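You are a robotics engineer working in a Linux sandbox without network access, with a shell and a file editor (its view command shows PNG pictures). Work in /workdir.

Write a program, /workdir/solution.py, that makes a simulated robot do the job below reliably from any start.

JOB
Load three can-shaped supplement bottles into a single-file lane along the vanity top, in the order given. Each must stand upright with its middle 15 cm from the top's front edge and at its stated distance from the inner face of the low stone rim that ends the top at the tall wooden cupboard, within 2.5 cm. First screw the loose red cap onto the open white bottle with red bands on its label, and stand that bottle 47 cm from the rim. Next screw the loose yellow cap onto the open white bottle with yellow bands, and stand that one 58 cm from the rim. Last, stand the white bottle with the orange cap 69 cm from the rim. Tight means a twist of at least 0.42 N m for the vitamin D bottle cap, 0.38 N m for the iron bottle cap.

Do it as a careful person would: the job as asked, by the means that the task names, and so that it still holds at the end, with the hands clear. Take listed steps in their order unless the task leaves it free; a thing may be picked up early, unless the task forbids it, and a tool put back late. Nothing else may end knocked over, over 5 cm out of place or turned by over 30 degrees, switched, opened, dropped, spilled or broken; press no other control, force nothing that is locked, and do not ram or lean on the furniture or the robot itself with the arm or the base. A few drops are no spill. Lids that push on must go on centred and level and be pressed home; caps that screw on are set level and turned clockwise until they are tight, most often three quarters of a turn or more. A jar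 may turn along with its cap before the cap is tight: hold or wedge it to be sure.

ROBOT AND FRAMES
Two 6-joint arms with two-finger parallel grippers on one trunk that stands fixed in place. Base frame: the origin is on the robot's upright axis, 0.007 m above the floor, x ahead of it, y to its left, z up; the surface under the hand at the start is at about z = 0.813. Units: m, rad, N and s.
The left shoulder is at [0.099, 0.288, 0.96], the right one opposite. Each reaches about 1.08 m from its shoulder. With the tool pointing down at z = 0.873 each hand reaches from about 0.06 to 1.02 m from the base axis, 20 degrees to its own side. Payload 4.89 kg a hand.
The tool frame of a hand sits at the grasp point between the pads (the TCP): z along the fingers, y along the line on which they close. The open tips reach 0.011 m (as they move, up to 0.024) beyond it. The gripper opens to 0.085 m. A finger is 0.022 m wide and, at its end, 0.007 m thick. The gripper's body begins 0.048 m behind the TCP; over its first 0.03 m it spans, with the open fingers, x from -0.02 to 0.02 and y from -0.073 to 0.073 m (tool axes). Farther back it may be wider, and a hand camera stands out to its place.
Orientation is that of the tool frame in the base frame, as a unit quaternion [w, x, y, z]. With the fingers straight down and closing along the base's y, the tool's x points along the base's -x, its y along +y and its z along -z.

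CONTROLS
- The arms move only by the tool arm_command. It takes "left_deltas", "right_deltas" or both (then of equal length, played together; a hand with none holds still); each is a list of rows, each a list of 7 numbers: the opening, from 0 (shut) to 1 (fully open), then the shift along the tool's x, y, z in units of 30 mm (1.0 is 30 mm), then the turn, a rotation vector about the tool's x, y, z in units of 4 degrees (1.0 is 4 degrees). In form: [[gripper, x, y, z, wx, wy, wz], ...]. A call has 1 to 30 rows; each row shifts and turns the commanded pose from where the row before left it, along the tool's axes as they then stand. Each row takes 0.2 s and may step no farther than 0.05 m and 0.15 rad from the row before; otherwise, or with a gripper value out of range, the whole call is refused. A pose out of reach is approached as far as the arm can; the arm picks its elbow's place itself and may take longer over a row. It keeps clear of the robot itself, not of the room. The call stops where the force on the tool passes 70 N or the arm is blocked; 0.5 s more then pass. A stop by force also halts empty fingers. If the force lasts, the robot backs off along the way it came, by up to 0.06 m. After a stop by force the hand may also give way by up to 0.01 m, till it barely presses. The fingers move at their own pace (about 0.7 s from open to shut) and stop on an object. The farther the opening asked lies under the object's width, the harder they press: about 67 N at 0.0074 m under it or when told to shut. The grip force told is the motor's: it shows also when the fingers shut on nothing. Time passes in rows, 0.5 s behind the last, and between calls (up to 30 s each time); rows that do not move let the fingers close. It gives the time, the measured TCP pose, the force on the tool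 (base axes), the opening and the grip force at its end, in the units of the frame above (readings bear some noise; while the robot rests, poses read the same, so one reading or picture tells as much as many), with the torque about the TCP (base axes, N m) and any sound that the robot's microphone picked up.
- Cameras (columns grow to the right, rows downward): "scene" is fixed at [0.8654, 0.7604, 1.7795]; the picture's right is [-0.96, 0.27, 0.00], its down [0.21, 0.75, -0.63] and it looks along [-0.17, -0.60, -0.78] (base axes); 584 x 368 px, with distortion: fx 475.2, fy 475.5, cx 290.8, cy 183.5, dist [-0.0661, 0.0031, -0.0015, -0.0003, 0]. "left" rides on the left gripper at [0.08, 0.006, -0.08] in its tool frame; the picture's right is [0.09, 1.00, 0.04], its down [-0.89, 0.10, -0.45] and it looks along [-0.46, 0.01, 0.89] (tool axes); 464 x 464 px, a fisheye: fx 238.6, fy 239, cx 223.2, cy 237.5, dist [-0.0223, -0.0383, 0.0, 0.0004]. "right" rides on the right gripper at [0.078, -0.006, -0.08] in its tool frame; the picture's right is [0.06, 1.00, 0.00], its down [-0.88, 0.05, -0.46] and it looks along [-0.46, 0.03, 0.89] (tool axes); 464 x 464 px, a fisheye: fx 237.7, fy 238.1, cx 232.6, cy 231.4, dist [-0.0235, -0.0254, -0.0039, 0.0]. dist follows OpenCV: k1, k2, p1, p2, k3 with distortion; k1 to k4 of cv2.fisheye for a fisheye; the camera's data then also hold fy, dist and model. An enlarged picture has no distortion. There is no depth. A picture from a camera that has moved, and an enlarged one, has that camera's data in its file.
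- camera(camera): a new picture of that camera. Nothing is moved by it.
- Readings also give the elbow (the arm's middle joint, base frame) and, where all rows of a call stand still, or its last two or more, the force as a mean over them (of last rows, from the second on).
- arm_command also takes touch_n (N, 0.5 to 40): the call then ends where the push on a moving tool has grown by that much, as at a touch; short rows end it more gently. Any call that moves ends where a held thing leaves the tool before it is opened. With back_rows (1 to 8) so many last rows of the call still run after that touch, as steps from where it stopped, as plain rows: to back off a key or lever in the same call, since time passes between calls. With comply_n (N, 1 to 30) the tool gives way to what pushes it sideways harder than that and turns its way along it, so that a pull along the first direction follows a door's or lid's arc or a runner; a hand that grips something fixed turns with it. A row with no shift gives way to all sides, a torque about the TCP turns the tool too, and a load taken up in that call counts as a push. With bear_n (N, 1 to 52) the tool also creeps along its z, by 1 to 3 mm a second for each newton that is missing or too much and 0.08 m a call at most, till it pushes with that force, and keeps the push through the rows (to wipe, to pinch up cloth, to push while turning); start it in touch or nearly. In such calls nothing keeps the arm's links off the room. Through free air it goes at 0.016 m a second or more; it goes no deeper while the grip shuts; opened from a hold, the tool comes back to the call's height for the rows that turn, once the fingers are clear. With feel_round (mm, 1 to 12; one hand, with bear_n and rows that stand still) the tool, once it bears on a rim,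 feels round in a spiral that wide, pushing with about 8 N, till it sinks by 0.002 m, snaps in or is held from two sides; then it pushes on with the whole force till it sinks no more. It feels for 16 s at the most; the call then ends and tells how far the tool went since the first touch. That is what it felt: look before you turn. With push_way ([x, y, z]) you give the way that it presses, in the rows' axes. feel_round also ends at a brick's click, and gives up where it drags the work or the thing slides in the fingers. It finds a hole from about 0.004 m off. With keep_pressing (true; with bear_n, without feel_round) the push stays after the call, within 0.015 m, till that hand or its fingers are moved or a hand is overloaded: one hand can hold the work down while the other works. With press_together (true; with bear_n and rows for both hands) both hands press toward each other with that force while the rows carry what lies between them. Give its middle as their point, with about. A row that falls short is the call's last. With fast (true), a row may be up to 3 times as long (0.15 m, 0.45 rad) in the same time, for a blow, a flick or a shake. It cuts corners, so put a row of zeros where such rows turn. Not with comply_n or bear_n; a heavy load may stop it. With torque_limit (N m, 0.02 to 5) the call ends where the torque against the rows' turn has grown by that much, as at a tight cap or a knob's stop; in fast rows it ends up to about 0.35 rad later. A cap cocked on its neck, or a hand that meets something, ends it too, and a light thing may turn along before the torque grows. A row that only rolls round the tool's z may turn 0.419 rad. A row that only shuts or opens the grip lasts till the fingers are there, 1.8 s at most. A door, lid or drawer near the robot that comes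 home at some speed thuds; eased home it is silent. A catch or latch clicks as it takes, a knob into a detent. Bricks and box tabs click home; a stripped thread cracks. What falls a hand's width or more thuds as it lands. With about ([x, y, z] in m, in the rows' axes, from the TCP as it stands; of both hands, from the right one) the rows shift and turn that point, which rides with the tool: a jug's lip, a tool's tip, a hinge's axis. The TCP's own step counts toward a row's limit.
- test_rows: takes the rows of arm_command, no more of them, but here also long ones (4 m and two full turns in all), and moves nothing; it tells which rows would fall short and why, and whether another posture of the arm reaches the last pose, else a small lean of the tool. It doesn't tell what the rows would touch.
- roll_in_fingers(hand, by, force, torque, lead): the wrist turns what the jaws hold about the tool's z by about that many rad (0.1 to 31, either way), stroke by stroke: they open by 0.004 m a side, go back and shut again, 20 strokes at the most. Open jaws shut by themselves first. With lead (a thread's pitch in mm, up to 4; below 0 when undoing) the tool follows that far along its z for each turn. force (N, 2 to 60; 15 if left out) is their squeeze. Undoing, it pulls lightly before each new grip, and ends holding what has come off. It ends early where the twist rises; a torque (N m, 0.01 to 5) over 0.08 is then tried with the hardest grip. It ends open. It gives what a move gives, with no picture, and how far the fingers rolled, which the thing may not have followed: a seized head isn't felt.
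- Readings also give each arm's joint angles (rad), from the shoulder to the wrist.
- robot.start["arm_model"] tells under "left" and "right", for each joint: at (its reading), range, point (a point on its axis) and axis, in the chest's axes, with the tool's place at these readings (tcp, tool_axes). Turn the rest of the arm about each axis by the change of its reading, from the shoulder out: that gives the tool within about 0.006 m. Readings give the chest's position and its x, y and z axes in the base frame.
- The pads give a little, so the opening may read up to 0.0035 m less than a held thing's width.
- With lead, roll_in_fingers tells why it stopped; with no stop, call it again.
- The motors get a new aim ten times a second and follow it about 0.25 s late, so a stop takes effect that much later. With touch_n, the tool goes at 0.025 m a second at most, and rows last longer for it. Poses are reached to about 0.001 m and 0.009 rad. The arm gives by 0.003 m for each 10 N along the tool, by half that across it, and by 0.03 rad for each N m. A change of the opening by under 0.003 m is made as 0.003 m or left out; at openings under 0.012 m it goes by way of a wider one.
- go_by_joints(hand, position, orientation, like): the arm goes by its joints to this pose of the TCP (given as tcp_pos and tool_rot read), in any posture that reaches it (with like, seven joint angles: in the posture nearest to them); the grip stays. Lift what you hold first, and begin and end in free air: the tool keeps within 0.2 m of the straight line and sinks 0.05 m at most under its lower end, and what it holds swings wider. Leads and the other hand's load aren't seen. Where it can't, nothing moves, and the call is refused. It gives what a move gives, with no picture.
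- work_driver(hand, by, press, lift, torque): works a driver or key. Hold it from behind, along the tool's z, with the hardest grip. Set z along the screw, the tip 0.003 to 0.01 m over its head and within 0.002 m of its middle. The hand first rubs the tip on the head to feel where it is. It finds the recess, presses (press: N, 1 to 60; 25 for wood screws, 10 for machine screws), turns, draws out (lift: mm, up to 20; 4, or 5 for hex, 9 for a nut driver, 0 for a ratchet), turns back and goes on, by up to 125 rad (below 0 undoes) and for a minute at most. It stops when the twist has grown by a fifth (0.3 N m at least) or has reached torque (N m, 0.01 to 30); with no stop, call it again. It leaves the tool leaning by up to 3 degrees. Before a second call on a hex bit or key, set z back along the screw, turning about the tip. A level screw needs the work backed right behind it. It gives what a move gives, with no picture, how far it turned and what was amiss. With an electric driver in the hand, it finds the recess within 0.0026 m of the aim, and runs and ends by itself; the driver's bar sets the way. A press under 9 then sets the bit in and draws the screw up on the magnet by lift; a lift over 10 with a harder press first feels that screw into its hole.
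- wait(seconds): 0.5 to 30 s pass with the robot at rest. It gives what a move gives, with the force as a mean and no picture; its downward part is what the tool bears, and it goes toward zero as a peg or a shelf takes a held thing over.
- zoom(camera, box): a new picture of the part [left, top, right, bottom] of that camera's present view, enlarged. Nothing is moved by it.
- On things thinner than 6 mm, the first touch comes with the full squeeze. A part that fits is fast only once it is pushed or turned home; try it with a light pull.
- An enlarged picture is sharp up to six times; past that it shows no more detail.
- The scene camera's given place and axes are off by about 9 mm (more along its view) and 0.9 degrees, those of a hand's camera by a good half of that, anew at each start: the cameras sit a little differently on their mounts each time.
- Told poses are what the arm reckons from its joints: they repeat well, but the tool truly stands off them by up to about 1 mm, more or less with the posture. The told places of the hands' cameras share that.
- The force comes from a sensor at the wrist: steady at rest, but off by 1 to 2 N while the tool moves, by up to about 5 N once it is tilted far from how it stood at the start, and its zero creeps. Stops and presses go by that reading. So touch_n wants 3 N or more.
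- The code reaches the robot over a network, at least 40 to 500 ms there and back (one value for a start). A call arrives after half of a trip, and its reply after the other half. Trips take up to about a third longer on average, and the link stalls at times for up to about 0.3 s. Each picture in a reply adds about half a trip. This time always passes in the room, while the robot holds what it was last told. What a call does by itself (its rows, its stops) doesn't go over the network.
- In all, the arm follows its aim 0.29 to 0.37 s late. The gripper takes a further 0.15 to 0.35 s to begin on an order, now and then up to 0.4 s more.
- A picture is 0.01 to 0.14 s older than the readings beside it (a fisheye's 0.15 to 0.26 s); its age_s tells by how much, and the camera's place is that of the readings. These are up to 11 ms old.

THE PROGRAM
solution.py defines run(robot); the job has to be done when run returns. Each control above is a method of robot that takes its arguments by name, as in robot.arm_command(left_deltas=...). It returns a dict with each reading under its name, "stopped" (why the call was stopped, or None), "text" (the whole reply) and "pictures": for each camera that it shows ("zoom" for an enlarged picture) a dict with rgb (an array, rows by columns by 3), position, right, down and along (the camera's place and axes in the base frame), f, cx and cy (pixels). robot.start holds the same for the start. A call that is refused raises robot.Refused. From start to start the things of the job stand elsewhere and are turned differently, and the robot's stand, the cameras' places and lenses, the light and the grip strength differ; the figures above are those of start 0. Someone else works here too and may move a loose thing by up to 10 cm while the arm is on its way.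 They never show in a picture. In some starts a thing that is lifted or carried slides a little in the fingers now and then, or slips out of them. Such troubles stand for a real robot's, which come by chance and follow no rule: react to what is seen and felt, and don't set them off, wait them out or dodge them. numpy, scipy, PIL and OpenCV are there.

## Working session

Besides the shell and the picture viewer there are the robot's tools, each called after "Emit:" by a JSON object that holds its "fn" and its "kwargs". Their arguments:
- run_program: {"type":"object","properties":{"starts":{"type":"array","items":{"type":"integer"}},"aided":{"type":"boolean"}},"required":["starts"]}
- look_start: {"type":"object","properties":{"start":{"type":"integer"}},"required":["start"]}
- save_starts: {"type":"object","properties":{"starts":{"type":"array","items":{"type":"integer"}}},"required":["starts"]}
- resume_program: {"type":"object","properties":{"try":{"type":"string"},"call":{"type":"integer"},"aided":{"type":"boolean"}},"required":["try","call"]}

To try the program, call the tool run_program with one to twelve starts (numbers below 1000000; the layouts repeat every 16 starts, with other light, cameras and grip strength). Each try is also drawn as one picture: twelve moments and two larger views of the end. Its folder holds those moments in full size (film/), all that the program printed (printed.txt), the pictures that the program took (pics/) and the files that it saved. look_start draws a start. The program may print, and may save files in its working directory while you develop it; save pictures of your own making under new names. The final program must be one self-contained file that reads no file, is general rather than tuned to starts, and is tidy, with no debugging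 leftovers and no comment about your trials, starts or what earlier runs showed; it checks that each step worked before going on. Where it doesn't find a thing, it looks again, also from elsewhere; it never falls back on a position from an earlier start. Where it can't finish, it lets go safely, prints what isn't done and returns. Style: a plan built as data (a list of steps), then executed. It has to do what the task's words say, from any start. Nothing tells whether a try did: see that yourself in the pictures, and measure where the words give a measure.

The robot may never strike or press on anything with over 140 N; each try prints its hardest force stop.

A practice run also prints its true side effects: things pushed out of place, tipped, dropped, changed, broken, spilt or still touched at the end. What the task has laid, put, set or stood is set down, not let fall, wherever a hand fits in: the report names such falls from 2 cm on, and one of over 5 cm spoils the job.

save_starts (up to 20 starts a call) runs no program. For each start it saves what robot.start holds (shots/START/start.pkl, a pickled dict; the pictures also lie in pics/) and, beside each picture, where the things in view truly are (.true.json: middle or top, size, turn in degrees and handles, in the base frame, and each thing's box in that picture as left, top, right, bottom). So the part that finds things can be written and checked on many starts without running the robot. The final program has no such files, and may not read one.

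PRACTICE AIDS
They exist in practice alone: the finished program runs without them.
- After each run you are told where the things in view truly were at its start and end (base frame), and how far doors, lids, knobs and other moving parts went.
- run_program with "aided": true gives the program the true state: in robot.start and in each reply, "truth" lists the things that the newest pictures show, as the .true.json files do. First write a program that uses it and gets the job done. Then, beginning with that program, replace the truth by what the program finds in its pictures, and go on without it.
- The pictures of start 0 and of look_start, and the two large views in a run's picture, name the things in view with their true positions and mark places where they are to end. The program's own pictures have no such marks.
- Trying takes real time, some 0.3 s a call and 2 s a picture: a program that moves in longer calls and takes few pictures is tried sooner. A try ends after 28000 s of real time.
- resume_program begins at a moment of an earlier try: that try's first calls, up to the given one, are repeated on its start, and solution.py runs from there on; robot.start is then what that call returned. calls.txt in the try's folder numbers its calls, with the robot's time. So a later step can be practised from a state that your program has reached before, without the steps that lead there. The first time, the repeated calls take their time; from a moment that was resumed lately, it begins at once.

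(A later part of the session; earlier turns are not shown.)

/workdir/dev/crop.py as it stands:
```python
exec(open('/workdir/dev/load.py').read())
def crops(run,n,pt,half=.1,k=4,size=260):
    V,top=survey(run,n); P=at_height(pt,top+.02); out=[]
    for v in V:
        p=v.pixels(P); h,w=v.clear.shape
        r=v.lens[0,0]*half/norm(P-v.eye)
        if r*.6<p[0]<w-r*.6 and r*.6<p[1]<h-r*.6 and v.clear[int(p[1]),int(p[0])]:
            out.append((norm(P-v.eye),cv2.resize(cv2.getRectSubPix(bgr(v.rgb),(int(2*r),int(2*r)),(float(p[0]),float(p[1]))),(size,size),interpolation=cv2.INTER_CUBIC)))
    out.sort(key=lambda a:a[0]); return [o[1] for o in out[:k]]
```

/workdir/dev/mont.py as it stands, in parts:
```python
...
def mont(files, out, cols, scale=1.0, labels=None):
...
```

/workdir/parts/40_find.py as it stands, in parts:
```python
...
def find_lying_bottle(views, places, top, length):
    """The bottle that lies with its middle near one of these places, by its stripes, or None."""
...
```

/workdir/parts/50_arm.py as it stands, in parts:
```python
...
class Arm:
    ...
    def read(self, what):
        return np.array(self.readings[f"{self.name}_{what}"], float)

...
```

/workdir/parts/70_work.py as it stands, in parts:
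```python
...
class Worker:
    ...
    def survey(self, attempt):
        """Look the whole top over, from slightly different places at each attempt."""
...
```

Emit:
{"fn": "run_program", "kwargs": {"starts": [19,24,18,26,30,21,23,25]}}

```text
start 19: the program ran to its end; ended at 2019 s after 1033 calls; force stops 0; side effects: none; picture: runs/016_start19/film.png
truly, at the start (base frame, m): iron bottle middle [0.586, 0.219, 0.853], turned -108.0 degrees; middle of the vanity top top [0.812, 0.187, 0.813], turned -85.0 degrees; vitamin D bottle middle [0.562, 0.352, 0.857], turned -3.0 degrees; vitamin C bottle middle [0.949, 0.019, 0.85], turned -81.0 degrees; cough syrup cap middle [0.532, -0.22, 0.901], turned -164.0 degrees; antacid flip lid middle [0.584, -0.257, 0.934], turned to -0.0 degrees (shut 0.0, open 165.0); antacid bottle cap middle [0.584, -0.257, 0.926], turned -115.0 degrees; cough syrup bottle middle [0.532, -0.22, 0.86], turned -164.0 degrees; antacid bottle middle [0.584, -0.257, 0.871], turned -115.0 degrees; cream carton scrap middle [0.572, -0.351, 0.878], turned 12.0 degrees; caplet blister middle [0.57, -0.351, 0.874], turned -82.0 degrees; caplet blister middle [0.573, -0.35, 0.86], turned -69.0 degrees; caplet blister middle [0.564, -0.358, 0.867], turned -76.0 degrees; caplet blister middle [0.574, -0.348, 0.853], turned -93.0 degrees; saline packet middle [0.675, -0.345, 0.867], turned 101.0 degrees; green carton flap middle [0.812, -0.032, 0.822], turned to 62.0 degrees (shut 0.0, open 95.0)
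truly, at the end (base frame, m): iron bottle middle [0.644, -0.139, 0.853], turned -113.0 degrees; middle of the vanity top top [0.812, 0.187, 0.813], turned -85.0 degrees; vitamin D bottle middle [0.635, -0.029, 0.857], turned -19.0 degrees; vitamin C bottle middle [0.625, 0.079, 0.85], turned -127.0 degrees; antacid flip lid middle [0.584, -0.257, 0.934], turned to -0.0 degrees (shut 0.0, open 165.0); antacid bottle cap middle [0.584, -0.257, 0.926], turned -115.0 degrees; cream carton scrap middle [0.572, -0.351, 0.878], turned 12.0 degrees; caplet blister middle [0.57, -0.351, 0.874], turned -82.0 degrees; caplet blister middle [0.564, -0.358, 0.867], turned -76.0 degrees; cough syrup cap middle [0.532, -0.22, 0.901], turned -164.0 degrees; caplet blister middle [0.573, -0.35, 0.86], turned -69.0 degrees; caplet blister middle [0.574, -0.348, 0.853], turned -93.0 degrees; cold sore gel tube middle [0.589, -0.417, 0.855], turned 10.0 degrees; antacid bottle middle [0.584, -0.257, 0.871], turned -115.0 degrees; softgel blister middle [0.598, -0.492, 0.853], turned -86.0 degrees; cough syrup bottle middle [0.532, -0.22, 0.86], turned -164.0 degrees
truly, parts that move: antacid flip lid turns from 0 (shut) to 165 (open) degrees: -0 at the start, -0 to -0 on the way, -0 at the end; green carton flap turns from 0 (shut) to 95 (open) degrees: 62 at the start, 62 to 62 on the way, 62 at the end; thermometer key slides from 0 (shut) to 2 (open) mm: -0 at the start, -0 to -0 on the way, -0 at the end; print key slides from 0 (shut) to 2 (open) mm: -0 at the start, -0 to -0 on the way, -0 at the end; next name key slides from 0 (shut) to 2 (open) mm: -0 at the start, -0 to -0 on the way, -0 at the end; printer power key slides from 0 (shut) to 2 (open) mm: -0 at the start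, -0 to -0 on the way, -0 at the end; tape cover turns from 0 (shut) to 115 (open) degrees: -0 at the start, -0 to -0 on the way, -0 at the end; Monday lid turns from 0 (shut) to 125 (open) degrees: -0 at the start, -0 to -0 on the way, -0 at the end
fault drop3_red_cap
Setback: the red cap slipped out of the fingers.
Setback: the red cap is not where it was.
Setback: the red cap is not where it was.
Setback: the red cap is not where it was.
Setback: the red cap is not where it was.
Done: screw the red cap onto the bottle with red bands.
Done: stand that bottle 47 cm from the rim.
fault moved_yellow_bottle
Setback: the yellow bottle is not where it was.
Done: screw the yellow cap onto the bottle with yellow bands.
Done: stand that bottle 58 cm from the rim.
Done: stand the bottle with the orange cap 69 cm from the rim.
All three bottles stand capped in the lane.

start 24: the program ran to its end; ended at 1206 s after 599 calls; force stops 0; side effects: iron tab tipped; picture: runs/016_start24/film.png
truly, at the start (base frame, m): 
truly, at the end (base frame, m): iron bottle middle [0.625, -0.205, 0.853], turned 36.0 degrees; middle of the vanity top top [0.828, 0.11, 0.813], turned -90.0 degrees; vitamin D bottle middle [0.634, -0.093, 0.857], turned 57.0 degrees; vitamin C bottle middle [0.633, 0.019, 0.851], turned -108.0 degrees; antacid flip lid middle [0.559, -0.323, 0.934], turned to -0.0 degrees (shut 0.0, open 165.0); antacid bottle cap middle [0.559, -0.323, 0.927], turned -96.0 degrees; cough syrup cap middle [0.515, -0.271, 0.902], turned -162.0 degrees; cream carton scrap middle [0.54, -0.405, 0.879], turned 7.0 degrees; caplet blister middle [0.532, -0.41, 0.867], turned -81.0 degrees; gel tube cap middle [0.549, -0.441, 0.859], turned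 5.0 degrees; cotton swab middle [0.533, -0.475, 0.852], turned -84.0 degrees; antacid bottle middle [0.559, -0.323, 0.872], turned -96.0 degrees; cold sore gel tube middle [0.552, -0.472, 0.856], turned 5.0 degrees; cough syrup bottle middle [0.515, -0.271, 0.86], turned -162.0 degrees; cold tablet packet middle [0.602, -0.513, 0.877], turned -85.0 degrees; medicine organizer case middle [0.593, -0.475, 0.864], turned -84.0 degrees
truly, parts that move: antacid flip lid turns from 0 (shut) to 165 (open) degrees: -0 at the start, -0 to -0 on the way, -0 at the end; printer power key slides from 0 (shut) to 2 (open) mm: -0 at the start, -0 to -0 on the way, -0 at the end; tape cover turns from 0 (shut) to 115 (open) degrees: -0 at the start, -0 to -0 on the way, -0 at the end; next name key slides from 0 (shut) to 2 (open) mm: -0 at the start, -0 to -0 on the way, -0 at the end; print key slides from 0 (shut) to 2 (open) mm: -0 at the start, -0 to -0 on the way, -0 at the end; thermometer key slides from 0 (shut) to 2 (open) mm: -0 at the start, -0 to -0 on the way, -0 at the end; Monday lid turns from 0 (shut) to 125 (open) degrees: -0 at the start, -0 to -0 on the way, -0 at the end; Tuesday lid turns from 0 (shut) to 125 (open) degrees: -0 at the start, -0 to -0 on the way, -0 at the end
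Done: screw the red cap onto the bottle with red bands.
fault lay_red_bottle
laid [ 0.63179067 -0.20292486  0.86366532] -90.0
Setback: laid.
Done: screw the yellow cap onto the bottle with yellow bands.
Done: stand that bottle 58 cm from the rim.
Done: stand the bottle with the orange cap 69 cm from the rim.
All three bottles stand capped in the lane.

start 18: the program ran to its end; ended at 2110 s after 989 calls; force stops 0; side effects: vitamin d tab tipped; vitamin d tab tipped; picture: runs/016_start18/film.png
truly, at the start (base frame, m): iron bottle middle [0.586, 0.006, 0.856], turned 84.0 degrees; middle of the vanity top top [0.866, -0.026, 0.816], turned -96.0 degrees; vitamin D bottle middle [0.62, 0.142, 0.86], turned 127.0 degrees; vitamin C bottle middle [0.966, -0.213, 0.854], turned -96.0 degrees; cough syrup cap middle [0.517, -0.376, 0.905], turned -126.0 degrees; antacid flip lid middle [0.564, -0.421, 0.937], turned to -0.0 degrees (shut 0.0, open 165.0); vitamin D bottle cap middle [0.754, 0.118, 0.823], turned -113.0 degrees; antacid bottle cap middle [0.564, -0.421, 0.93], turned -153.0 degrees; print key middle [0.867, 0.184, 0.861], slid to -0.0 (shut 0.0, open 0.002); next name key middle [0.873, 0.217, 0.861], slid to -0.0 (shut 0.0, open 0.002); printer power key middle [0.879, 0.251, 0.861], slid to -0.0 (shut 0.0, open 0.002); iron bottle cap middle [0.751, 0.015, 0.823], turned -142.0 degrees; cough syrup bottle middle [0.517, -0.376, 0.863], turned -126.0 degrees; antacid bottle middle [0.564, -0.421, 0.875], turned -153.0 degrees; label printer middle [0.925, 0.19, 0.838], turned -100.0 degrees; cream carton scrap middle [0.528, -0.509, 0.882], turned 1.0 degrees
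truly, at the end (base frame, m): iron bottle middle [0.64, -0.309, 0.856], turned 70.0 degrees; middle of the vanity top top [0.866, -0.026, 0.816], turned -96.0 degrees; vitamin D bottle middle [0.651, -0.199, 0.86], turned 123.0 degrees; vitamin C bottle middle [0.663, -0.092, 0.854], turned -96.0 degrees; cough syrup cap middle [0.517, -0.376, 0.905], turned -126.0 degrees; antacid flip lid middle [0.564, -0.421, 0.937], turned to -0.0 degrees (shut 0.0, open 165.0); antacid bottle cap middle [0.564, -0.421, 0.93], turned -153.0 degrees; cream carton scrap middle [0.528, -0.509, 0.882], turned 1.0 degrees; cough syrup bottle middle [0.517, -0.376, 0.863], turned -126.0 degrees; caplet blister middle [0.519, -0.514, 0.871], turned -87.0 degrees; antacid bottle middle [0.564, -0.421, 0.875], turned -153.0 degrees; cotton swab middle [0.513, -0.578, 0.855], turned -90.0 degrees; cold sore gel tube middle [0.532, -0.577, 0.859], turned -1.0 degrees; iron bottle cap middle [0.64, -0.309, 0.893], turned -37.0 degrees; medicine organizer case middle [0.573, -0.584, 0.867], turned -90.0 degrees; saline packet middle [0.631, -0.522, 0.87], turned 90.0 degrees
truly, parts that move: antacid flip lid turns from 0 (shut) to 165 (open) degrees: -0 at the start, -0 to -0 on the way, -0 at the end; print key slides from 0 (shut) to 2 (open) mm: -0 at the start, -0 to -0 on the way, -0 at the end; next name key slides from 0 (shut) to 2 (open) mm: -0 at the start, -0 to -0 on the way, -0 at the end; printer power key slides from 0 (shut) to 2 (open) mm: -0 at the start, -0 to -0 on the way, -0 at the end; scale tare button slides from 0 (shut) to 2 (open) mm: -0 at the start, -0 to -0 on the way, -0 at the end; thermometer key slides from 0 (shut) to 2 (open) mm: -0 at the start,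 -0 to -0 on the way, -0 at the end; tape cover turns from 0 (shut) to 115 (open) degrees: -0 at the start, -0 to -0 on the way, -0 at the end; Monday lid turns from 0 (shut) to 125 (open) degrees: -0 at the start, -0 to -0 on the way, -0 at the end
fault drop5_red_cap
Setback: the red cap slipped out of the fingers.
Setback: the red cap is not where it was.
Setback: the left hand was held up: stopped in row 2 (left hand): the force on the tool changed by as much as was asked; the commanded pose now lies on the row's line, as far along as the tool got.
Done: screw the red cap onto the bottle with red bands.
Done: stand that bottle 47 cm from the rim.
fault moved_yellow_cap
Setback: the yellow cap is not where it was.
Done: screw the yellow cap onto the bottle with yellow bands.
fault drop5_yellow_bottle
Setback: the yellow bottle slipped out of the fingers.
Done: stand that bottle 58 cm from the rim.
Done: stand the bottle with the orange cap 69 cm from the rim.
All three bottles stand capped in the lane.

start 26: the program ran to its end; ended at 672 s after 341 calls; force stops 0; side effects: none; picture: runs/016_start26/film.png
truly, at the start (base frame, m): iron bottle middle [0.589, 0.033, 0.865], turned -104.0 degrees; middle of the vanity top top [0.838, 0.141, 0.825], turned -83.0 degrees; vitamin D bottle middle [0.616, 0.275, 0.869], turned -32.0 degrees; vitamin C bottle middle [0.977, -0.016, 0.863], turned -77.0 degrees; antacid flip lid middle [0.625, -0.312, 0.946], turned to -0.0 degrees (shut 0.0, open 165.0); cough syrup cap middle [0.581, -0.279, 0.914], turned -141.0 degrees; antacid bottle cap middle [0.625, -0.312, 0.939], turned -144.0 degrees; cough syrup bottle middle [0.581, -0.279, 0.872], turned -141.0 degrees; antacid bottle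 middle [0.625, -0.312, 0.884], turned -144.0 degrees; cream carton scrap middle [0.617, -0.405, 0.891], turned 14.0 degrees; caplet blister middle [0.615, -0.405, 0.887], turned -80.0 degrees; caplet blister middle [0.618, -0.404, 0.872], turned -67.0 degrees; caplet blister middle [0.609, -0.412, 0.879], turned -74.0 degrees; vitamin D bottle cap middle [0.706, 0.275, 0.832], turned -64.0 degrees; caplet blister middle [0.619, -0.401, 0.865], turned -91.0 degrees; saline packet middle [0.72, -0.394, 0.879], turned 103.0 degrees
truly, at the end (base frame, m): iron bottle middle [0.682, -0.188, 0.865], turned -106.0 degrees; middle of the vanity top top [0.838, 0.141, 0.825], turned -83.0 degrees; vitamin D bottle middle [0.669, -0.079, 0.869], turned -33.0 degrees; vitamin C bottle middle [0.657, 0.03, 0.863], turned -92.0 degrees; antacid flip lid middle [0.625, -0.312, 0.946], turned to -0.0 degrees (shut 0.0, open 165.0); cough syrup cap middle [0.581, -0.279, 0.914], turned -141.0 degrees; antacid bottle cap middle [0.625, -0.312, 0.939], turned -144.0 degrees; cream carton scrap middle [0.617, -0.405, 0.891], turned 14.0 degrees; caplet blister middle [0.615, -0.405, 0.887], turned -80.0 degrees; caplet blister middle [0.609, -0.412, 0.879], turned -74.0 degrees; cough syrup bottle middle [0.581, -0.279, 0.872], turned -141.0 degrees; antacid bottle middle [0.625, -0.312, 0.884], turned -144.0 degrees; cold sore gel tube middle [0.637, -0.47, 0.868], turned 12.0 degrees; medicine organizer case middle [0.678, -0.468, 0.876], turned -77.0 degrees; spare organizer case lid middle [0.672, -0.462, 0.859], turned to -0.0 degrees (shut 0.0, open 180.0); softgel blister middle [0.648, -0.545, 0.866], turned -84.0 degrees
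truly, parts that move: antacid flip lid turns from 0 (shut) to 165 (open) degrees: -0 at the start, -0 to -0 on the way, -0 at the end; thermometer key slides from 0 (shut) to 2 (open) mm: -0 at the start, -0 to -0 on the way, -0 at the end; print key slides from 0 (shut) to 2 (open) mm: -0 at the start, -0 to -0 on the way, -0 at the end; next name key slides from 0 (shut) to 2 (open) mm: -0 at the start, -0 to -0 on the way, -0 at the end; printer power key slides from 0 (shut) to 2 (open) mm: -0 at the start, -0 to -0 on the way, -0 at the end; scale tare button slides from 0 (shut) to 2 (open) mm: -0 at the start, -0 to -0 on the way, -0 at the end; tape cover turns from 0 (shut) to 115 (open) degrees: -0 at the start, -0 to -0 on the way, -0 at the end; Monday lid turns from 0 (shut) to 125 (open) degrees: -0 at the start, -0 to -0 on the way, -0 at the end
Done: screw the red cap onto the bottle with red bands.
Done: stand that bottle 47 cm from the rim.
Done: screw the yellow cap onto the bottle with yellow bands.
Done: stand that bottle 58 cm from the rim.
Done: stand the bottle with the orange cap 69 cm from the rim.
All three bottles stand capped in the lane.

start 30: the program ran to its end; ended at 788 s after 367 calls; force stops 0; side effects: none; picture: runs/016_start30/film.png
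truly, at the start (base frame, m): iron bottle middle [0.575, -0.053, 0.863], turned -17.0 degrees; middle of the vanity top top [0.868, 0.185, 0.823], turned -85.0 degrees; vitamin D bottle middle [0.568, 0.483, 0.867], turned -103.0 degrees; vitamin C bottle middle [0.988, 0.017, 0.86], turned -85.0 degrees; cough syrup cap middle [0.599, -0.22, 0.911], turned -130.0 degrees; antacid flip lid middle [0.654, -0.263, 0.944], turned to -0.0 degrees (shut 0.0, open 165.0); antacid bottle cap middle [0.654, -0.263, 0.936], turned -131.0 degrees; cough syrup bottle middle [0.599, -0.22, 0.87], turned -130.0 degrees; antacid bottle middle [0.654, -0.263, 0.881], turned -131.0 degrees; vitamin D bottle cap middle [0.718, 0.318, 0.829], turned -136.0 degrees; cream carton scrap middle [0.633, -0.356, 0.888], turned 13.0 degrees; caplet blister middle [0.632, -0.355, 0.884], turned -82.0 degrees; caplet blister middle [0.626, -0.362, 0.877], turned -76.0 degrees
truly, at the end (base frame, m): iron bottle middle [0.703, -0.142, 0.863], turned -21.0 degrees; middle of the vanity top top [0.868, 0.185, 0.823], turned -85.0 degrees; vitamin D bottle middle [0.693, -0.033, 0.867], turned -107.0 degrees; vitamin C bottle middle [0.682, 0.077, 0.86], turned -114.0 degrees; cream carton scrap middle [0.633, -0.356, 0.888], turned 13.0 degrees; caplet blister middle [0.632, -0.355, 0.884], turned -82.0 degrees; antacid flip lid middle [0.654, -0.263, 0.944], turned to -0.0 degrees (shut 0.0, open 165.0); caplet blister middle [0.626, -0.362, 0.877], turned -76.0 degrees; cough syrup cap middle [0.599, -0.22, 0.911], turned -130.0 degrees; antacid bottle cap middle [0.654, -0.263, 0.936], turned -131.0 degrees; caplet blister middle [0.634, -0.354, 0.87], turned -69.0 degrees; caplet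 blister middle [0.635, -0.352, 0.863], turned -92.0 degrees; cold sore gel tube middle [0.651, -0.422, 0.866], turned 10.0 degrees; cough syrup bottle middle [0.599, -0.22, 0.87], turned -130.0 degrees; antacid bottle middle [0.654, -0.263, 0.881], turned -131.0 degrees; softgel blister middle [0.661, -0.496, 0.863], turned -86.0 degrees
truly, parts that move: antacid flip lid turns from 0 (shut) to 165 (open) degrees: -0 at the start, -0 to -0 on the way, -0 at the end; print key slides from 0 (shut) to 2 (open) mm: -0 at the start, -0 to -0 on the way, -0 at the end; printer power key slides from 0 (shut) to 2 (open) mm: -0 at the start, -0 to -0 on the way, -0 at the end; next name key slides from 0 (shut) to 2 (open) mm: -0 at the start, -0 to -0 on the way, -0 at the end; scale tare button slides from 0 (shut) to 2 (open) mm: -0 at the start, -0 to -0 on the way, -0 at the end; tape cover turns from 0 (shut) to 115 (open) degrees: -0 at the start, -0 to -0 on the way, -0 at the end; thermometer key slides from 0 (shut) to 2 (open) mm: -0 at the start, -0 to -0 on the way, -0 at the end; Monday lid turns from 0 (shut) to 125 (open) degrees: -0 at the start, -0 to -0 on the way, -0 at the end
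Done: screw the red cap onto the bottle with red bands.
Done: stand that bottle 47 cm from the rim.
Done: screw the yellow cap onto the bottle with yellow bands.
Done: stand that bottle 58 cm from the rim.
Done: stand the bottle with the orange cap 69 cm from the rim.
All three bottles stand capped in the lane.

start 21: the program ran to its end; ended at 1381 s after 762 calls; force stops 0; side effects: vitamin d/cap on the floor; picture: runs/016_start21/film.png
truly, at the start (base frame, m): iron bottle middle [0.57, 0.12, 0.859], turned -80.0 degrees; middle of the vanity top top [0.815, 0.052, 0.819], turned -92.0 degrees; vitamin D bottle middle [0.569, 0.034, 0.863], turned -64.0 degrees; vitamin C bottle middle [0.923, -0.12, 0.857], turned -92.0 degrees; cough syrup cap middle [0.492, -0.316, 0.908], turned -103.0 degrees; antacid flip lid middle [0.544, -0.368, 0.94], turned to -0.0 degrees (shut 0.0, open 165.0); antacid bottle cap middle [0.545, -0.368, 0.933], turned -148.0 degrees; cough syrup bottle middle [0.492, -0.316, 0.866], turned -103.0 degrees; antacid bottle middle [0.545, -0.368, 0.878], turned -148.0 degrees; softgel blister middle [0.718, -0.158, 0.823], turned -62.0 degrees; vitamin D bottle cap middle [0.691, 0.206, 0.826], turned -71.0 degrees; cream carton scrap middle [0.513, -0.454, 0.885], turned 6.0 degrees; caplet blister middle [0.514, -0.452, 0.866], turned -76.0 degrees; caplet blister middle [0.504, -0.459, 0.873], turned -83.0 degrees; caplet blister middle [0.515, -0.45, 0.859], turned -100.0 degrees; saline packet middle [0.617, -0.459, 0.873], turned 95.0 degrees
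truly, at the end (base frame, m): iron bottle middle [0.612, -0.251, 0.859], turned -95.0 degrees; middle of the vanity top top [0.815, 0.052, 0.819], turned -92.0 degrees; vitamin D bottle middle [0.569, 0.034, 0.863], turned -64.0 degrees; vitamin C bottle middle [0.923, -0.12, 0.857], turned -92.0 degrees; antacid flip lid middle [0.544, -0.368, 0.94], turned to -0.0 degrees (shut 0.0, open 165.0); antacid bottle cap middle [0.545, -0.368, 0.933], turned -148.0 degrees; cough syrup cap middle [0.492, -0.316, 0.908], turned -103.0 degrees; cream carton scrap middle [0.513, -0.454, 0.885], turned 6.0 degrees; caplet blister middle [0.504, -0.459, 0.873], turned -83.0 degrees; caplet blister middle [0.514, -0.452, 0.866], turned -76.0 degrees; caplet blister middle [0.515, -0.45, 0.859], turned -100.0 degrees; cough syrup bottle middle [0.492, -0.316, 0.866], turned -103.0 degrees; antacid bottle middle [0.545, -0.368, 0.878], turned -148.0 degrees; cotton swab middle [0.504, -0.524, 0.858], turned -86.0 degrees; cold sore gel tube middle [0.522, -0.521, 0.862], turned 3.0 degrees; medicine organizer case middle [0.563, -0.525, 0.87], turned -86.0 degrees
truly, parts that move: antacid flip lid turns from 0 (shut) to 165 (open) degrees: -0 at the start, -0 to -0 on the way, -0 at the end; printer power key slides from 0 (shut) to 2 (open) mm: -0 at the start, -0 to -0 on the way, -0 at the end; scale tare button slides from 0 (shut) to 2 (open) mm: -0 at the start, -0 to -0 on the way, -0 at the end; next name key slides from 0 (shut) to 2 (open) mm: -0 at the start, -0 to -0 on the way, -0 at the end; print key slides from 0 (shut) to 2 (open) mm: -0 at the start, -0 to -0 on the way, -0 at the end; tape cover turns from 0 (shut) to 115 (open) degrees: -0 at the start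, -0 to -0 on the way, -0 at the end; thermometer key slides from 0 (shut) to 2 (open) mm: -0 at the start, -0 to -0 on the way, -0 at the end; Monday lid turns from 0 (shut) to 125 (open) degrees: -0 at the start, -0 to -0 on the way, -0 at the end
Done: screw the red cap onto the bottle with red bands.
Done: stand that bottle 47 cm from the rim.
fault drop5_yellow_cap
Setback: the yellow cap slipped out of the fingers.
Setback: the yellow cap was not found.
Setback: the yellow cap was not found.
Setback: the yellow cap was not found.
Setback: the yellow cap was not found.
Setback: the yellow cap was not found.
Setback: the yellow cap was not found.
Setback: the yellow cap was not found.
Not done: screw the yellow cap onto the bottle with yellow bands.
Not done: stand that bottle 58 cm from the rim.
Not done: stand the bottle with the orange cap 69 cm from the rim.

start 23: the program ran to its end; ended at 1943 s after 1014 calls; force stops 0; side effects: vitamin d tipped; vitamin d tab tipped; vitamin d tab tipped; vitamin d tab tipped; vitamin d tab tipped; vitamin d tab tipped; picture: runs/016_start23/film.png
truly, at the start (base frame, m): iron bottle middle [0.632, 0.184, 0.859], turned 133.0 degrees; middle of the vanity top top [0.841, 0.145, 0.819], turned -88.0 degrees; vitamin D bottle middle [0.643, 0.422, 0.863], turned 59.0 degrees; vitamin C bottle middle [0.952, -0.039, 0.857], turned -90.0 degrees; cough syrup cap middle [0.543, -0.245, 0.908], turned -93.0 degrees; antacid flip lid middle [0.579, -0.298, 0.94], turned to -0.0 degrees (shut 0.0, open 165.0); antacid bottle cap middle [0.579, -0.298, 0.933], turned -125.0 degrees; cough syrup bottle middle [0.543, -0.245, 0.866], turned -93.0 degrees; antacid bottle middle [0.579, -0.298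, 0.878], turned -125.0 degrees; cream carton scrap middle [0.571, -0.379, 0.885], turned 9.0 degrees; caplet blister middle [0.563, -0.385, 0.873], turned -79.0 degrees; caplet blister middle [0.573, -0.378, 0.866], turned -72.0 degrees; caplet blister middle [0.574, -0.376, 0.859], turned -96.0 degrees; printer power key middle [0.79, 0.384, 0.864], slid to -0.0 (shut 0.0, open 0.002); saline packet middle [0.675, -0.378, 0.873], turned 98.0 degrees; next name key middle [0.811, 0.357, 0.864], slid to -0.0 (shut 0.0, open 0.002)
truly, at the end (base frame, m): iron bottle middle [0.656, -0.172, 0.859], turned 131.0 degrees; middle of the vanity top top [0.841, 0.145, 0.819], turned -88.0 degrees; vitamin D bottle middle [0.673, -0.017, 0.866], turned -101.0 degrees; vitamin C bottle middle [0.952, -0.039, 0.857], turned -90.0 degrees; antacid flip lid middle [0.579, -0.298, 0.94], turned to -0.0 degrees (shut 0.0, open 165.0); antacid bottle cap middle [0.579, -0.298, 0.933], turned -125.0 degrees; cream carton scrap middle [0.571, -0.379, 0.885], turned 9.0 degrees; cough syrup cap middle [0.543, -0.245, 0.908], turned -93.0 degrees; caplet blister middle [0.563, -0.385, 0.873], turned -79.0 degrees; cold sore gel tube middle [0.585, -0.447, 0.862], turned 7.0 degrees; antacid bottle middle [0.579, -0.298, 0.878], turned -125.0 degrees; cough syrup bottle middle [0.543, -0.245, 0.866], turned -93.0 degrees; softgel blister middle [0.589, -0.521, 0.86], turned -89.0 degrees; cold tablet packet middle [0.636, -0.485, 0.883], turned -83.0 degrees; medicine organizer case middle [0.626, -0.447, 0.87], turned -82.0 degrees; spare organizer case lid middle [0.621, -0.441, 0.853], turned to -0.0 degrees (shut 0.0, open 180.0)
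truly, parts that move: antacid flip lid turns from 0 (shut) to 165 (open) degrees: -0 at the start, -0 to -0 on the way, -0 at the end; printer power key slides from 0 (shut) to 2 (open) mm: -0 at the start, -0 to -0 on the way, -0 at the end; next name key slides from 0 (shut) to 2 (open) mm: -0 at the start, -0 to -0 on the way, -0 at the end; thermometer key slides from 0 (shut) to 2 (open) mm: -0 at the start, -0 to -0 on the way, -0 at the end; tape cover turns from 0 (shut) to 115 (open) degrees: -0 at the start, -0 to -0 on the way, -0 at the end; print key slides from 0 (shut) to 2 (open) mm: -0 at the start, -0 to -0 on the way, -0 at the end; scale tare button slides from 0 (shut) to 2 (open) mm: -0 at the start, -0 to -0 on the way, -0 at the end; Monday lid turns from 0 (shut) to 125 (open) degrees: -0 at the start, -0 to -0 on the way, -0 at the end
Done: screw the red cap onto the bottle with red bands.
Done: stand that bottle 47 cm from the rim.
fault drop8_yellow_cap
Setback: the yellow cap slipped out of the fingers.
Done: screw the yellow cap onto the bottle with yellow bands.
fault lay_yellow_bottle
laid [ 0.6545991  -0.06208081  0.86950629] 59.99999999999999
Setback: laid.
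Setback: the yellow bottle was not found.
Setback: the yellow bottle was not found.
Setback: the yellow bottle was not found.
Setback: the yellow bottle was not found.
Setback: the yellow bottle was not found.
Not done: stand that bottle 58 cm from the rim.
Not done: stand the bottle with the orange cap 69 cm from the rim.

start 25: the program ran to its end; ended at 797 s after 397 calls; force stops 0; side effects: none; picture: runs/016_start25/film.png
truly, at the start (base frame, m): 
truly, at the end (base frame, m): iron bottle middle [0.611, -0.292, 0.856], turned -11.0 degrees; middle of the vanity top top [0.841, -0.008, 0.816], turned -97.0 degrees; vitamin D bottle middle [0.624, -0.184, 0.86], turned 20.0 degrees; vitamin C bottle middle [0.635, -0.074, 0.854], turned 45.0 degrees; antacid flip lid middle [0.534, -0.403, 0.937], turned to -0.0 degrees (shut 0.0, open 165.0); antacid bottle cap middle [0.534, -0.403, 0.93], turned -65.0 degrees; cough syrup cap middle [0.494, -0.351, 0.905], turned -101.0 degrees; cream carton scrap middle [0.497, -0.486, 0.882], turned 1.0 degrees; caplet blister middle [0.488, -0.491, 0.871], turned -88.0 degrees; cough syrup bottle middle [0.494, -0.351, 0.863], turned -101.0 degrees; antacid bottle middle [0.534, -0.403, 0.875], turned -65.0 degrees; cold sore gel tube middle [0.5, -0.554, 0.859], turned -2.0 degrees; iron bottle cap middle [0.611, -0.292, 0.893], turned 39.0 degrees; medicine organizer case middle [0.541, -0.562, 0.867], turned -91.0 degrees; saline packet middle [0.6, -0.501, 0.87], turned 90.0 degrees; spare organizer case lid middle [0.537, -0.555, 0.85], turned to -0.0 degrees (shut 0.0, open 180.0)
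truly, parts that move: antacid flip lid turns from 0 (shut) to 165 (open) degrees: -0 at the start, -0 to -0 on the way, -0 at the end; scale tare button slides from 0 (shut) to 2 (open) mm: -0 at the start, -0 to -0 on the way, -0 at the end; printer power key slides from 0 (shut) to 2 (open) mm: -0 at the start, -0 to -0 on the way, -0 at the end; next name key slides from 0 (shut) to 2 (open) mm: -0 at the start, -0 to -0 on the way, -0 at the end; print key slides from 0 (shut) to 2 (open) mm: -0 at the start, -0 to -0 on the way, -0 at the end; thermometer key slides from 0 (shut) to 2 (open) mm: -0 at the start, -0 to -0 on the way, -0 at the end; tape cover turns from 0 (shut) to 115 (open) degrees: -0 at the start, -0 to -0 on the way, -0 at the end; Monday lid turns from 0 (shut) to 125 (open) degrees: -0 at the start, -0 to -0 on the way, -0 at the end
Done: screw the red cap onto the bottle with red bands.
Done: stand that bottle 47 cm from the rim.
Done: screw the yellow cap onto the bottle with yellow bands.
Done: stand that bottle 58 cm from the rim.
Done: stand the bottle with the orange cap 69 cm from the rim.
All three bottles stand capped in the lane.
```

```bash
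cd /workdir && grep -n "ROOM\|SETBACK" runs/016_start23/log.txt | cut -c1-12,55-330 | sed -n 3,8p; grep -A28 "SETBACK laid" runs/016_start23/log.txt | grep -v "fit  \|ROOM" | cut -c1-150; echo; grep -B1 "SETBACK the red cap is not" runs/016_start1[89]/log.txt | grep fit | cut -c1-170; grep -B12 -A6 "held up" runs/016_start18/log.txt | cut -c1-160; grep ROOM runs/016_start18/log.txt | grep -o "'red cap.\{40\}"
```

```text
248: 725.9 Rlow bottle': ('open', [0.62, 0.289, 0.907]), 'red bottle': ('closed', [0.657, -0.172, 0.902]), 'orange bottle': ('closed', [0.953, -0.038, 0.896]), 'yellow cap': ('cap', [0.665, 0.48, 0.832])} goals [ 0.656 -0.172] [ 0.653 -0.062] [0.65  0.047]
403:1089.6 S
422:1206.3 R bottle': ('closed', [0.657, -0.172, 0.902]), 'orange bottle': ('closed', [0.953, -0.038, 0.896])} goals [ 0.656 -0.172] [ 0.653 -0.062] [0.65  0.047]
423:1206.3 R bottle': ('closed', [0.657, -0.172, 0.902]), 'orange bottle': ('closed', [0.953, -0.038, 0.896]), 'yellow bottle': ('lying', [0.673, -0.018, 0.87])} goals [ 0.656 -0.172] [ 0.653 -0.062] [0.65  0.047]
459:1389.5 R bottle': ('closed', [0.657, -0.172, 0.902]), 'orange bottle': ('closed', [0.953, -0.038, 0.896])} goals [ 0.656 -0.172] [ 0.653 -0.062] [0.65  0.047]
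461:1410.6 S
1089.6 SETBACK laid
1227.4 #623 survey/park/swing r [ 0.3802 -0.4002  1.15  ] o 0.0853 g 0.0 F [0.9, 0.0, 1.2] Tz 0.0  
1232.5 #625 set_upright/come_near/swing l [ 0.6669 -0.0281  1.0293] o 0.0837 g 0.0 F [-0.2, 1.2, 0.4] Tz -0.03  
1235.0 #627 set_upright/come_near/jaws l [ 0.6667 -0.0279  1.0295] o 0.0807 g 0.8 F [-0.5, 1.1, 0.7] Tz -0.05  
1237.2 #628 set_upright/come_near/glide l [ 0.6666 -0.0278  1.0085] o 0.0807 g 0.2 F [-0.9, 0.9, 0.7] Tz -0.05  
1244.1 #630 work_through/set_upright/glide l [ 0.6672 -0.0276  0.8598] o 0.0807 g 0.0 F [-0.8, 0.7, 0.7] Tz -0.05 {'touch_n': 14} 
1246.3 #631 work_through/set_upright/glide l [ 0.6671 -0.0276  0.8502] o 0.0807 g 0.1 F [-0.5, 0.7, 1.2] Tz -0.03 {'touch_n': 14} 
1248.3 #632 set_upright/ease/glide l [ 0.6673 -0.0265  0.8479] o 0.0807 g 0.1 F [-0.7, 0.6, 0.9] Tz -0.05 {'touch_n': 6} 
1250.3 #633 set_upright/grip/jaws l [ 0.6673 -0.0265  0.848 ] o 0.0556 g 0.3 F [-0.5, 0.8, 0.6] Tz -0.03  

runs/016_start18/log.txt- 447.0 fit 9 upturned red 1 2 top [0.6189 0.0881 0.8291] d_mm [-0.9 -1.   0. ] r 0.0213 tilt 0.0 share 0.61
runs/016_start19/log.txt- 460.6 fit 16 cap red 1 2 top [0.6325 0.3671 0.8248] d_mm [7.1 5.6 0. ] r 0.0218 tilt 0.0 share 0.14
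runs/016_start19/log.txt- 682.1 fit 24 cap red 1 2 top [0.6319 0.3645 0.8245] d_mm [6.3 3.  0. ] r 0.0219 tilt 0.0 share 0.11
runs/016_start19/log.txt- 902.8 fit 32 cap red 1 2 top [0.6328 0.3668 0.8248] d_mm [7.7 5.4 0. ] r 0.0218 tilt 0.0 share 0.1
runs/016_start19/log.txt-1122.4 fit 40 cap red 1 2 top [0.6337 0.3656 0.8247] d_mm [8.6 3.9 0. ] r 0.0219 tilt 0.0 share 0.13
 659.1 #313 set_upright/come_near/glide l [0.702  0.0586 1.0026] o 0.073 g 0.0 F [2.8, 0.9, 2.2] Tz -0.27  
 659.1 fit 14 upturned red 1 2 top [0.698  0.0512 0.8291] d_mm [-2.   1.2  0. ] r 0.0213 tilt 0.0 share 0.91
 666.6 #315 work_through/set_upright/glide l [0.6987 0.059  0.8537] o 0.073 g 0.1 F [2.8, 1.2, 1.6] Tz -0.23 {'touch_n': 14} 
 668.9 #316 work_through/set_upright/glide l [0.6989 0.0587 0.8438] o 0.073 g 0.1 F [2.9, 1.1, 1.4] Tz -0.27 {'touch_n': 14} 
 671.0 #317 set_upright/ease/glide l [0.7003 0.0595 0.8417] o 0.073 g 0.1 F [3.4, 0.7, 1.2] Tz -0.31 {'touch_n': 6} 
 672.9 #318 set_upright/grip/jaws l [0.7003 0.0595 0.8417] o 0.0479 g 0.1 F [3.3, 0.9, 0.8] Tz -0.3  
 674.8 #319 set_upright/grip/jaws l [0.7003 0.0595 0.8417] o 0.0429 g 23.2 F [3.5, 1.0, 0.9] Tz -0.31  
 679.6 #320 set_upright/bear/bear l [0.6929 0.0329 0.871 ] o 0.0429 g 23.2 F [-0.9, -2.0, -1.7] Tz -0.05  
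 683.2 #321 set_upright/set_down/touch l [0.6931 0.0324 0.8484] o 0.0429 g 23.8 F [-0.6, -2.3, -0.4] Tz -0.05 {'touch_n': 4} STOP the force on the tool changed 
 686.2 #323 set_upright/set_down/jaws l [0.693  0.0325 0.8483] o 0.049 g 0.0 F [-1.3, -2.2, -1.4] Tz -0.07  
 690.7 #324 work_through/set_upright/glide l [0.7027 0.0695 0.8507] o 0.049 g 0.1 F [2.7, 1.1, 3.8] Tz -0.25 {'touch_n': 14} 
 691.9 #325 set_upright/ease/glide l [0.7032 0.0694 0.8508] o 0.049 g 0.1 F [2.9, 1.6, 2.8] Tz -0.27 {'touch_n': 6} STOP the force on the tool changed by as muc
 693.2 SETBACK the left hand was held up: stopped in row 2 (left hand): the force on the tool changed by as much as was asked; the commanded pose now lies on th
 695.3 #327 let_go/withdraw/jaws l [0.7031 0.0695 0.8504] o 0.0733 g 0.1 F [2.7, 1.4, 1.3] Tz -0.24  
 699.2 #328 let_go/withdraw/glide l [0.7027 0.0699 1.0055] o 0.0733 g 0.1 F [3.2, 1.6, 0.4] Tz -0.28  
 701.4 #329 let_go/withdraw/glide l [0.7026 0.0701 1.0268] o 0.0733 g 0.1 F [3.2, 0.9, 1.4] Tz -0.29  
 833.4 fit  open  35 4 top [0.62   0.1429 0.9048] d_mm [-0.   0.4  1.6] r 0.0185 tilt 0.0 share 0.95
 833.4 fit  open  35 4 top [0.5857 0.0073 0.8971] d_mm [-1.8 -0.2 -0.1] r 0.0167 tilt 0.0 share 0.98
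 833.4 fit  closed  35 4 top [ 0.966  -0.2113  0.8932] d_mm [ 1.  -1.3  1.9] r 0.022 tilt 0.0 share 0.98
'red cap': ('cap', [0.75, 0.017, 0.83])} goals [
'red cap': ('upturned', [0.62, 0.089, 0.829])} g
'red cap': ('upturned', [0.62, 0.089, 0.829])} g
'red cap': ('upturned', [0.693, 0.08, 0.829])} g
'red cap': ('cap', [0.699, 0.053, 0.83])} goals 
```

```bash
cd /workdir && sed -n 432,440p runs/016_start23/log.txt | cut -c1-150;  grep -B12 -m1 "SETBACK the red cap is not" runs/016_start19/log.txt | cut -c1-150; grep ROOM runs/016_start19/log.txt | grep -o "'red cap.\{40\}"; cat > /tmp/a.py <<'EOF'
exec(open('/workdir/dev/crop.py').read())
ims=crops('016_start23',2,(.673,-.018),.07,3)+crops('016_start23',3,(.673,-.018),.09,2)
ims+=[cv2.resize(cv2.imread(f'/workdir/runs/016_start{s}/f0{n:02d}.jpg'),(260,260)) for s,n in ((19,14),(19,15),(19,16),(18,8),(18,9))]
mont(ims,'/workdir/view/a.jpg',5)
V,top=survey('016_start23',2); print(find_lying_bottle(V,[(.673,-.018)],top,.088))
EOF
python /tmp/a.py
```

```text
1252.3 #634 set_upright/grip/jaws l [ 0.6673 -0.0265  0.8481] o 0.0475 g 25.2 F [-0.7, 0.7, 1.2] Tz -0.03  
1257.1 #635 set_upright/bear/bear l [ 0.6752 -0.0134  0.8983] o 0.0475 g 25.0 F [0.0, 0.7, -0.6] Tz 0.0  
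1262.3 #636 set_upright/set_down/touch l [ 0.675  -0.0136  0.8665] o 0.0475 g 25.3 F [0.0, 1.0, -0.4] Tz 0.05 {'touch_n': 4} 
1264.1 #637 set_upright/set_down/jaws l [ 0.6749 -0.0136  0.8665] o 0.0532 g 0.6 F [0.1, 0.8, -0.1] Tz 0.02  
1266.0 #638 set_upright/withdraw/jaws l [ 0.6749 -0.0136  0.8665] o 0.0805 g 0.1 F [-0.2, 1.0, -0.1] Tz 0.07  
1270.0 #639 set_upright/withdraw/glide l [ 0.6745 -0.014   1.0339] o 0.0805 g 0.0 F [0.1, 0.6, -0.1] Tz -0.01  
1272.0 #640 set_upright/withdraw/glide l [ 0.6745 -0.0138  1.03  ] o 0.0805 g 0.0 F [0.4, 1.0, 0.1] Tz 0.01  
1389.5 fit  closed  35 4 top [ 0.6567 -0.172   0.9021] d_mm [-0.8  0.5  4.6] r 0.0216 tilt 0.0 share 1.0
1389.5 fit  closed  35 4 top [ 0.9526 -0.0385  0.896 ] d_mm [ 0.1 -1.   4.5] r 0.0219 tilt 0.0 share 1.0
 440.6 #224 screw_on/find_mouth/glide l [0.5872 0.219  0.9396] o 0.0624 g 0.1 F [0.7, -1.4, -0.1] Tz 0.03  
 440.6 fit 12 open red 2 4 top [0.5878 0.2188 0.8935] d_mm [0.8 0.2 0.6] r 0.017 tilt 0.0 share 1.0
 443.2 #226 sco/set_cap_on/glide l [0.5872 0.2192 1.0235] o 0.0624 g 0.0 F [0.2, -0.7, 0.8] Tz 0.01  
 444.8 #227 take/come_near/swing l [0.6246 0.3612 1.0233] o 0.0624 g 0.0 F [0.5, -1.5, 1.2] Tz 0.02  
 447.4 #229 take/come_near/jaws l [0.6246 0.3612 1.0233] o 0.0624 g 0.1 F [0.5, -1.3, 1.0] Tz 0.02  
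 450.2 #230 take/come_near/glide l [0.6239 0.3614 0.9364] o 0.0624 g 0.0 F [1.2, -1.4, 1.3] Tz 0.04  
 450.2 fit 14 cap red 1 2 top [0.6245 0.361  0.8248] d_mm [0. 0. 0.] r 0.0218 tilt 0.0 share 0.8
 453.8 #232 take/ease/glide l [0.6251 0.3604 0.9024] o 0.0624 g 0.1 F [-0.3, -0.4, 0.4] Tz 0.03 {'touch_n': 6} 
 453.8 fit 15 cap red 1 2 top [0.6253 0.3615 0.8248] d_mm [0.8 0.5 0. ] r 0.0218 tilt 0.0 share 0.64
 458.6 #234 take/ease/glide l [0.6244 0.3618 0.8367] o 0.0624 g 0.1 F [0.4, -0.6, 0.2] Tz 0.04 {'touch_n': 6} 
 460.6 #235 take/ease/glide l [0.6256 0.3615 0.8365] o 0.0624 g 0.0 F [0.3, -0.8, 0.9] Tz 0.03 {'touch_n': 6} 
 460.6 fit 16 cap red 1 2 top [0.6325 0.3671 0.8248] d_mm [7.1 5.6 0. ] r 0.0218 tilt 0.0 share 0.14
 460.6 SETBACK the red cap is not where it was
'red cap': ('cap', [0.698, 0.191, 0.825])} goals
'red cap': ('cap', [0.625, 0.361, 0.825])} goals
'red cap': ('cap', [0.625, 0.361, 0.824])} goals
'red cap': ('cap', [0.625, 0.361, 0.825])} goals
'red cap': ('cap', [0.625, 0.361, 0.825])} goals
'red cap': ('cap', [0.624, 0.361, 0.825])} goals
Thing(kind='lying', colour='any', top=array([ 0.673     , -0.017     ,  0.86950629]), radius=0.0225, skirt=0.012, azimuth=np.float64(4.213790204786391))
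```

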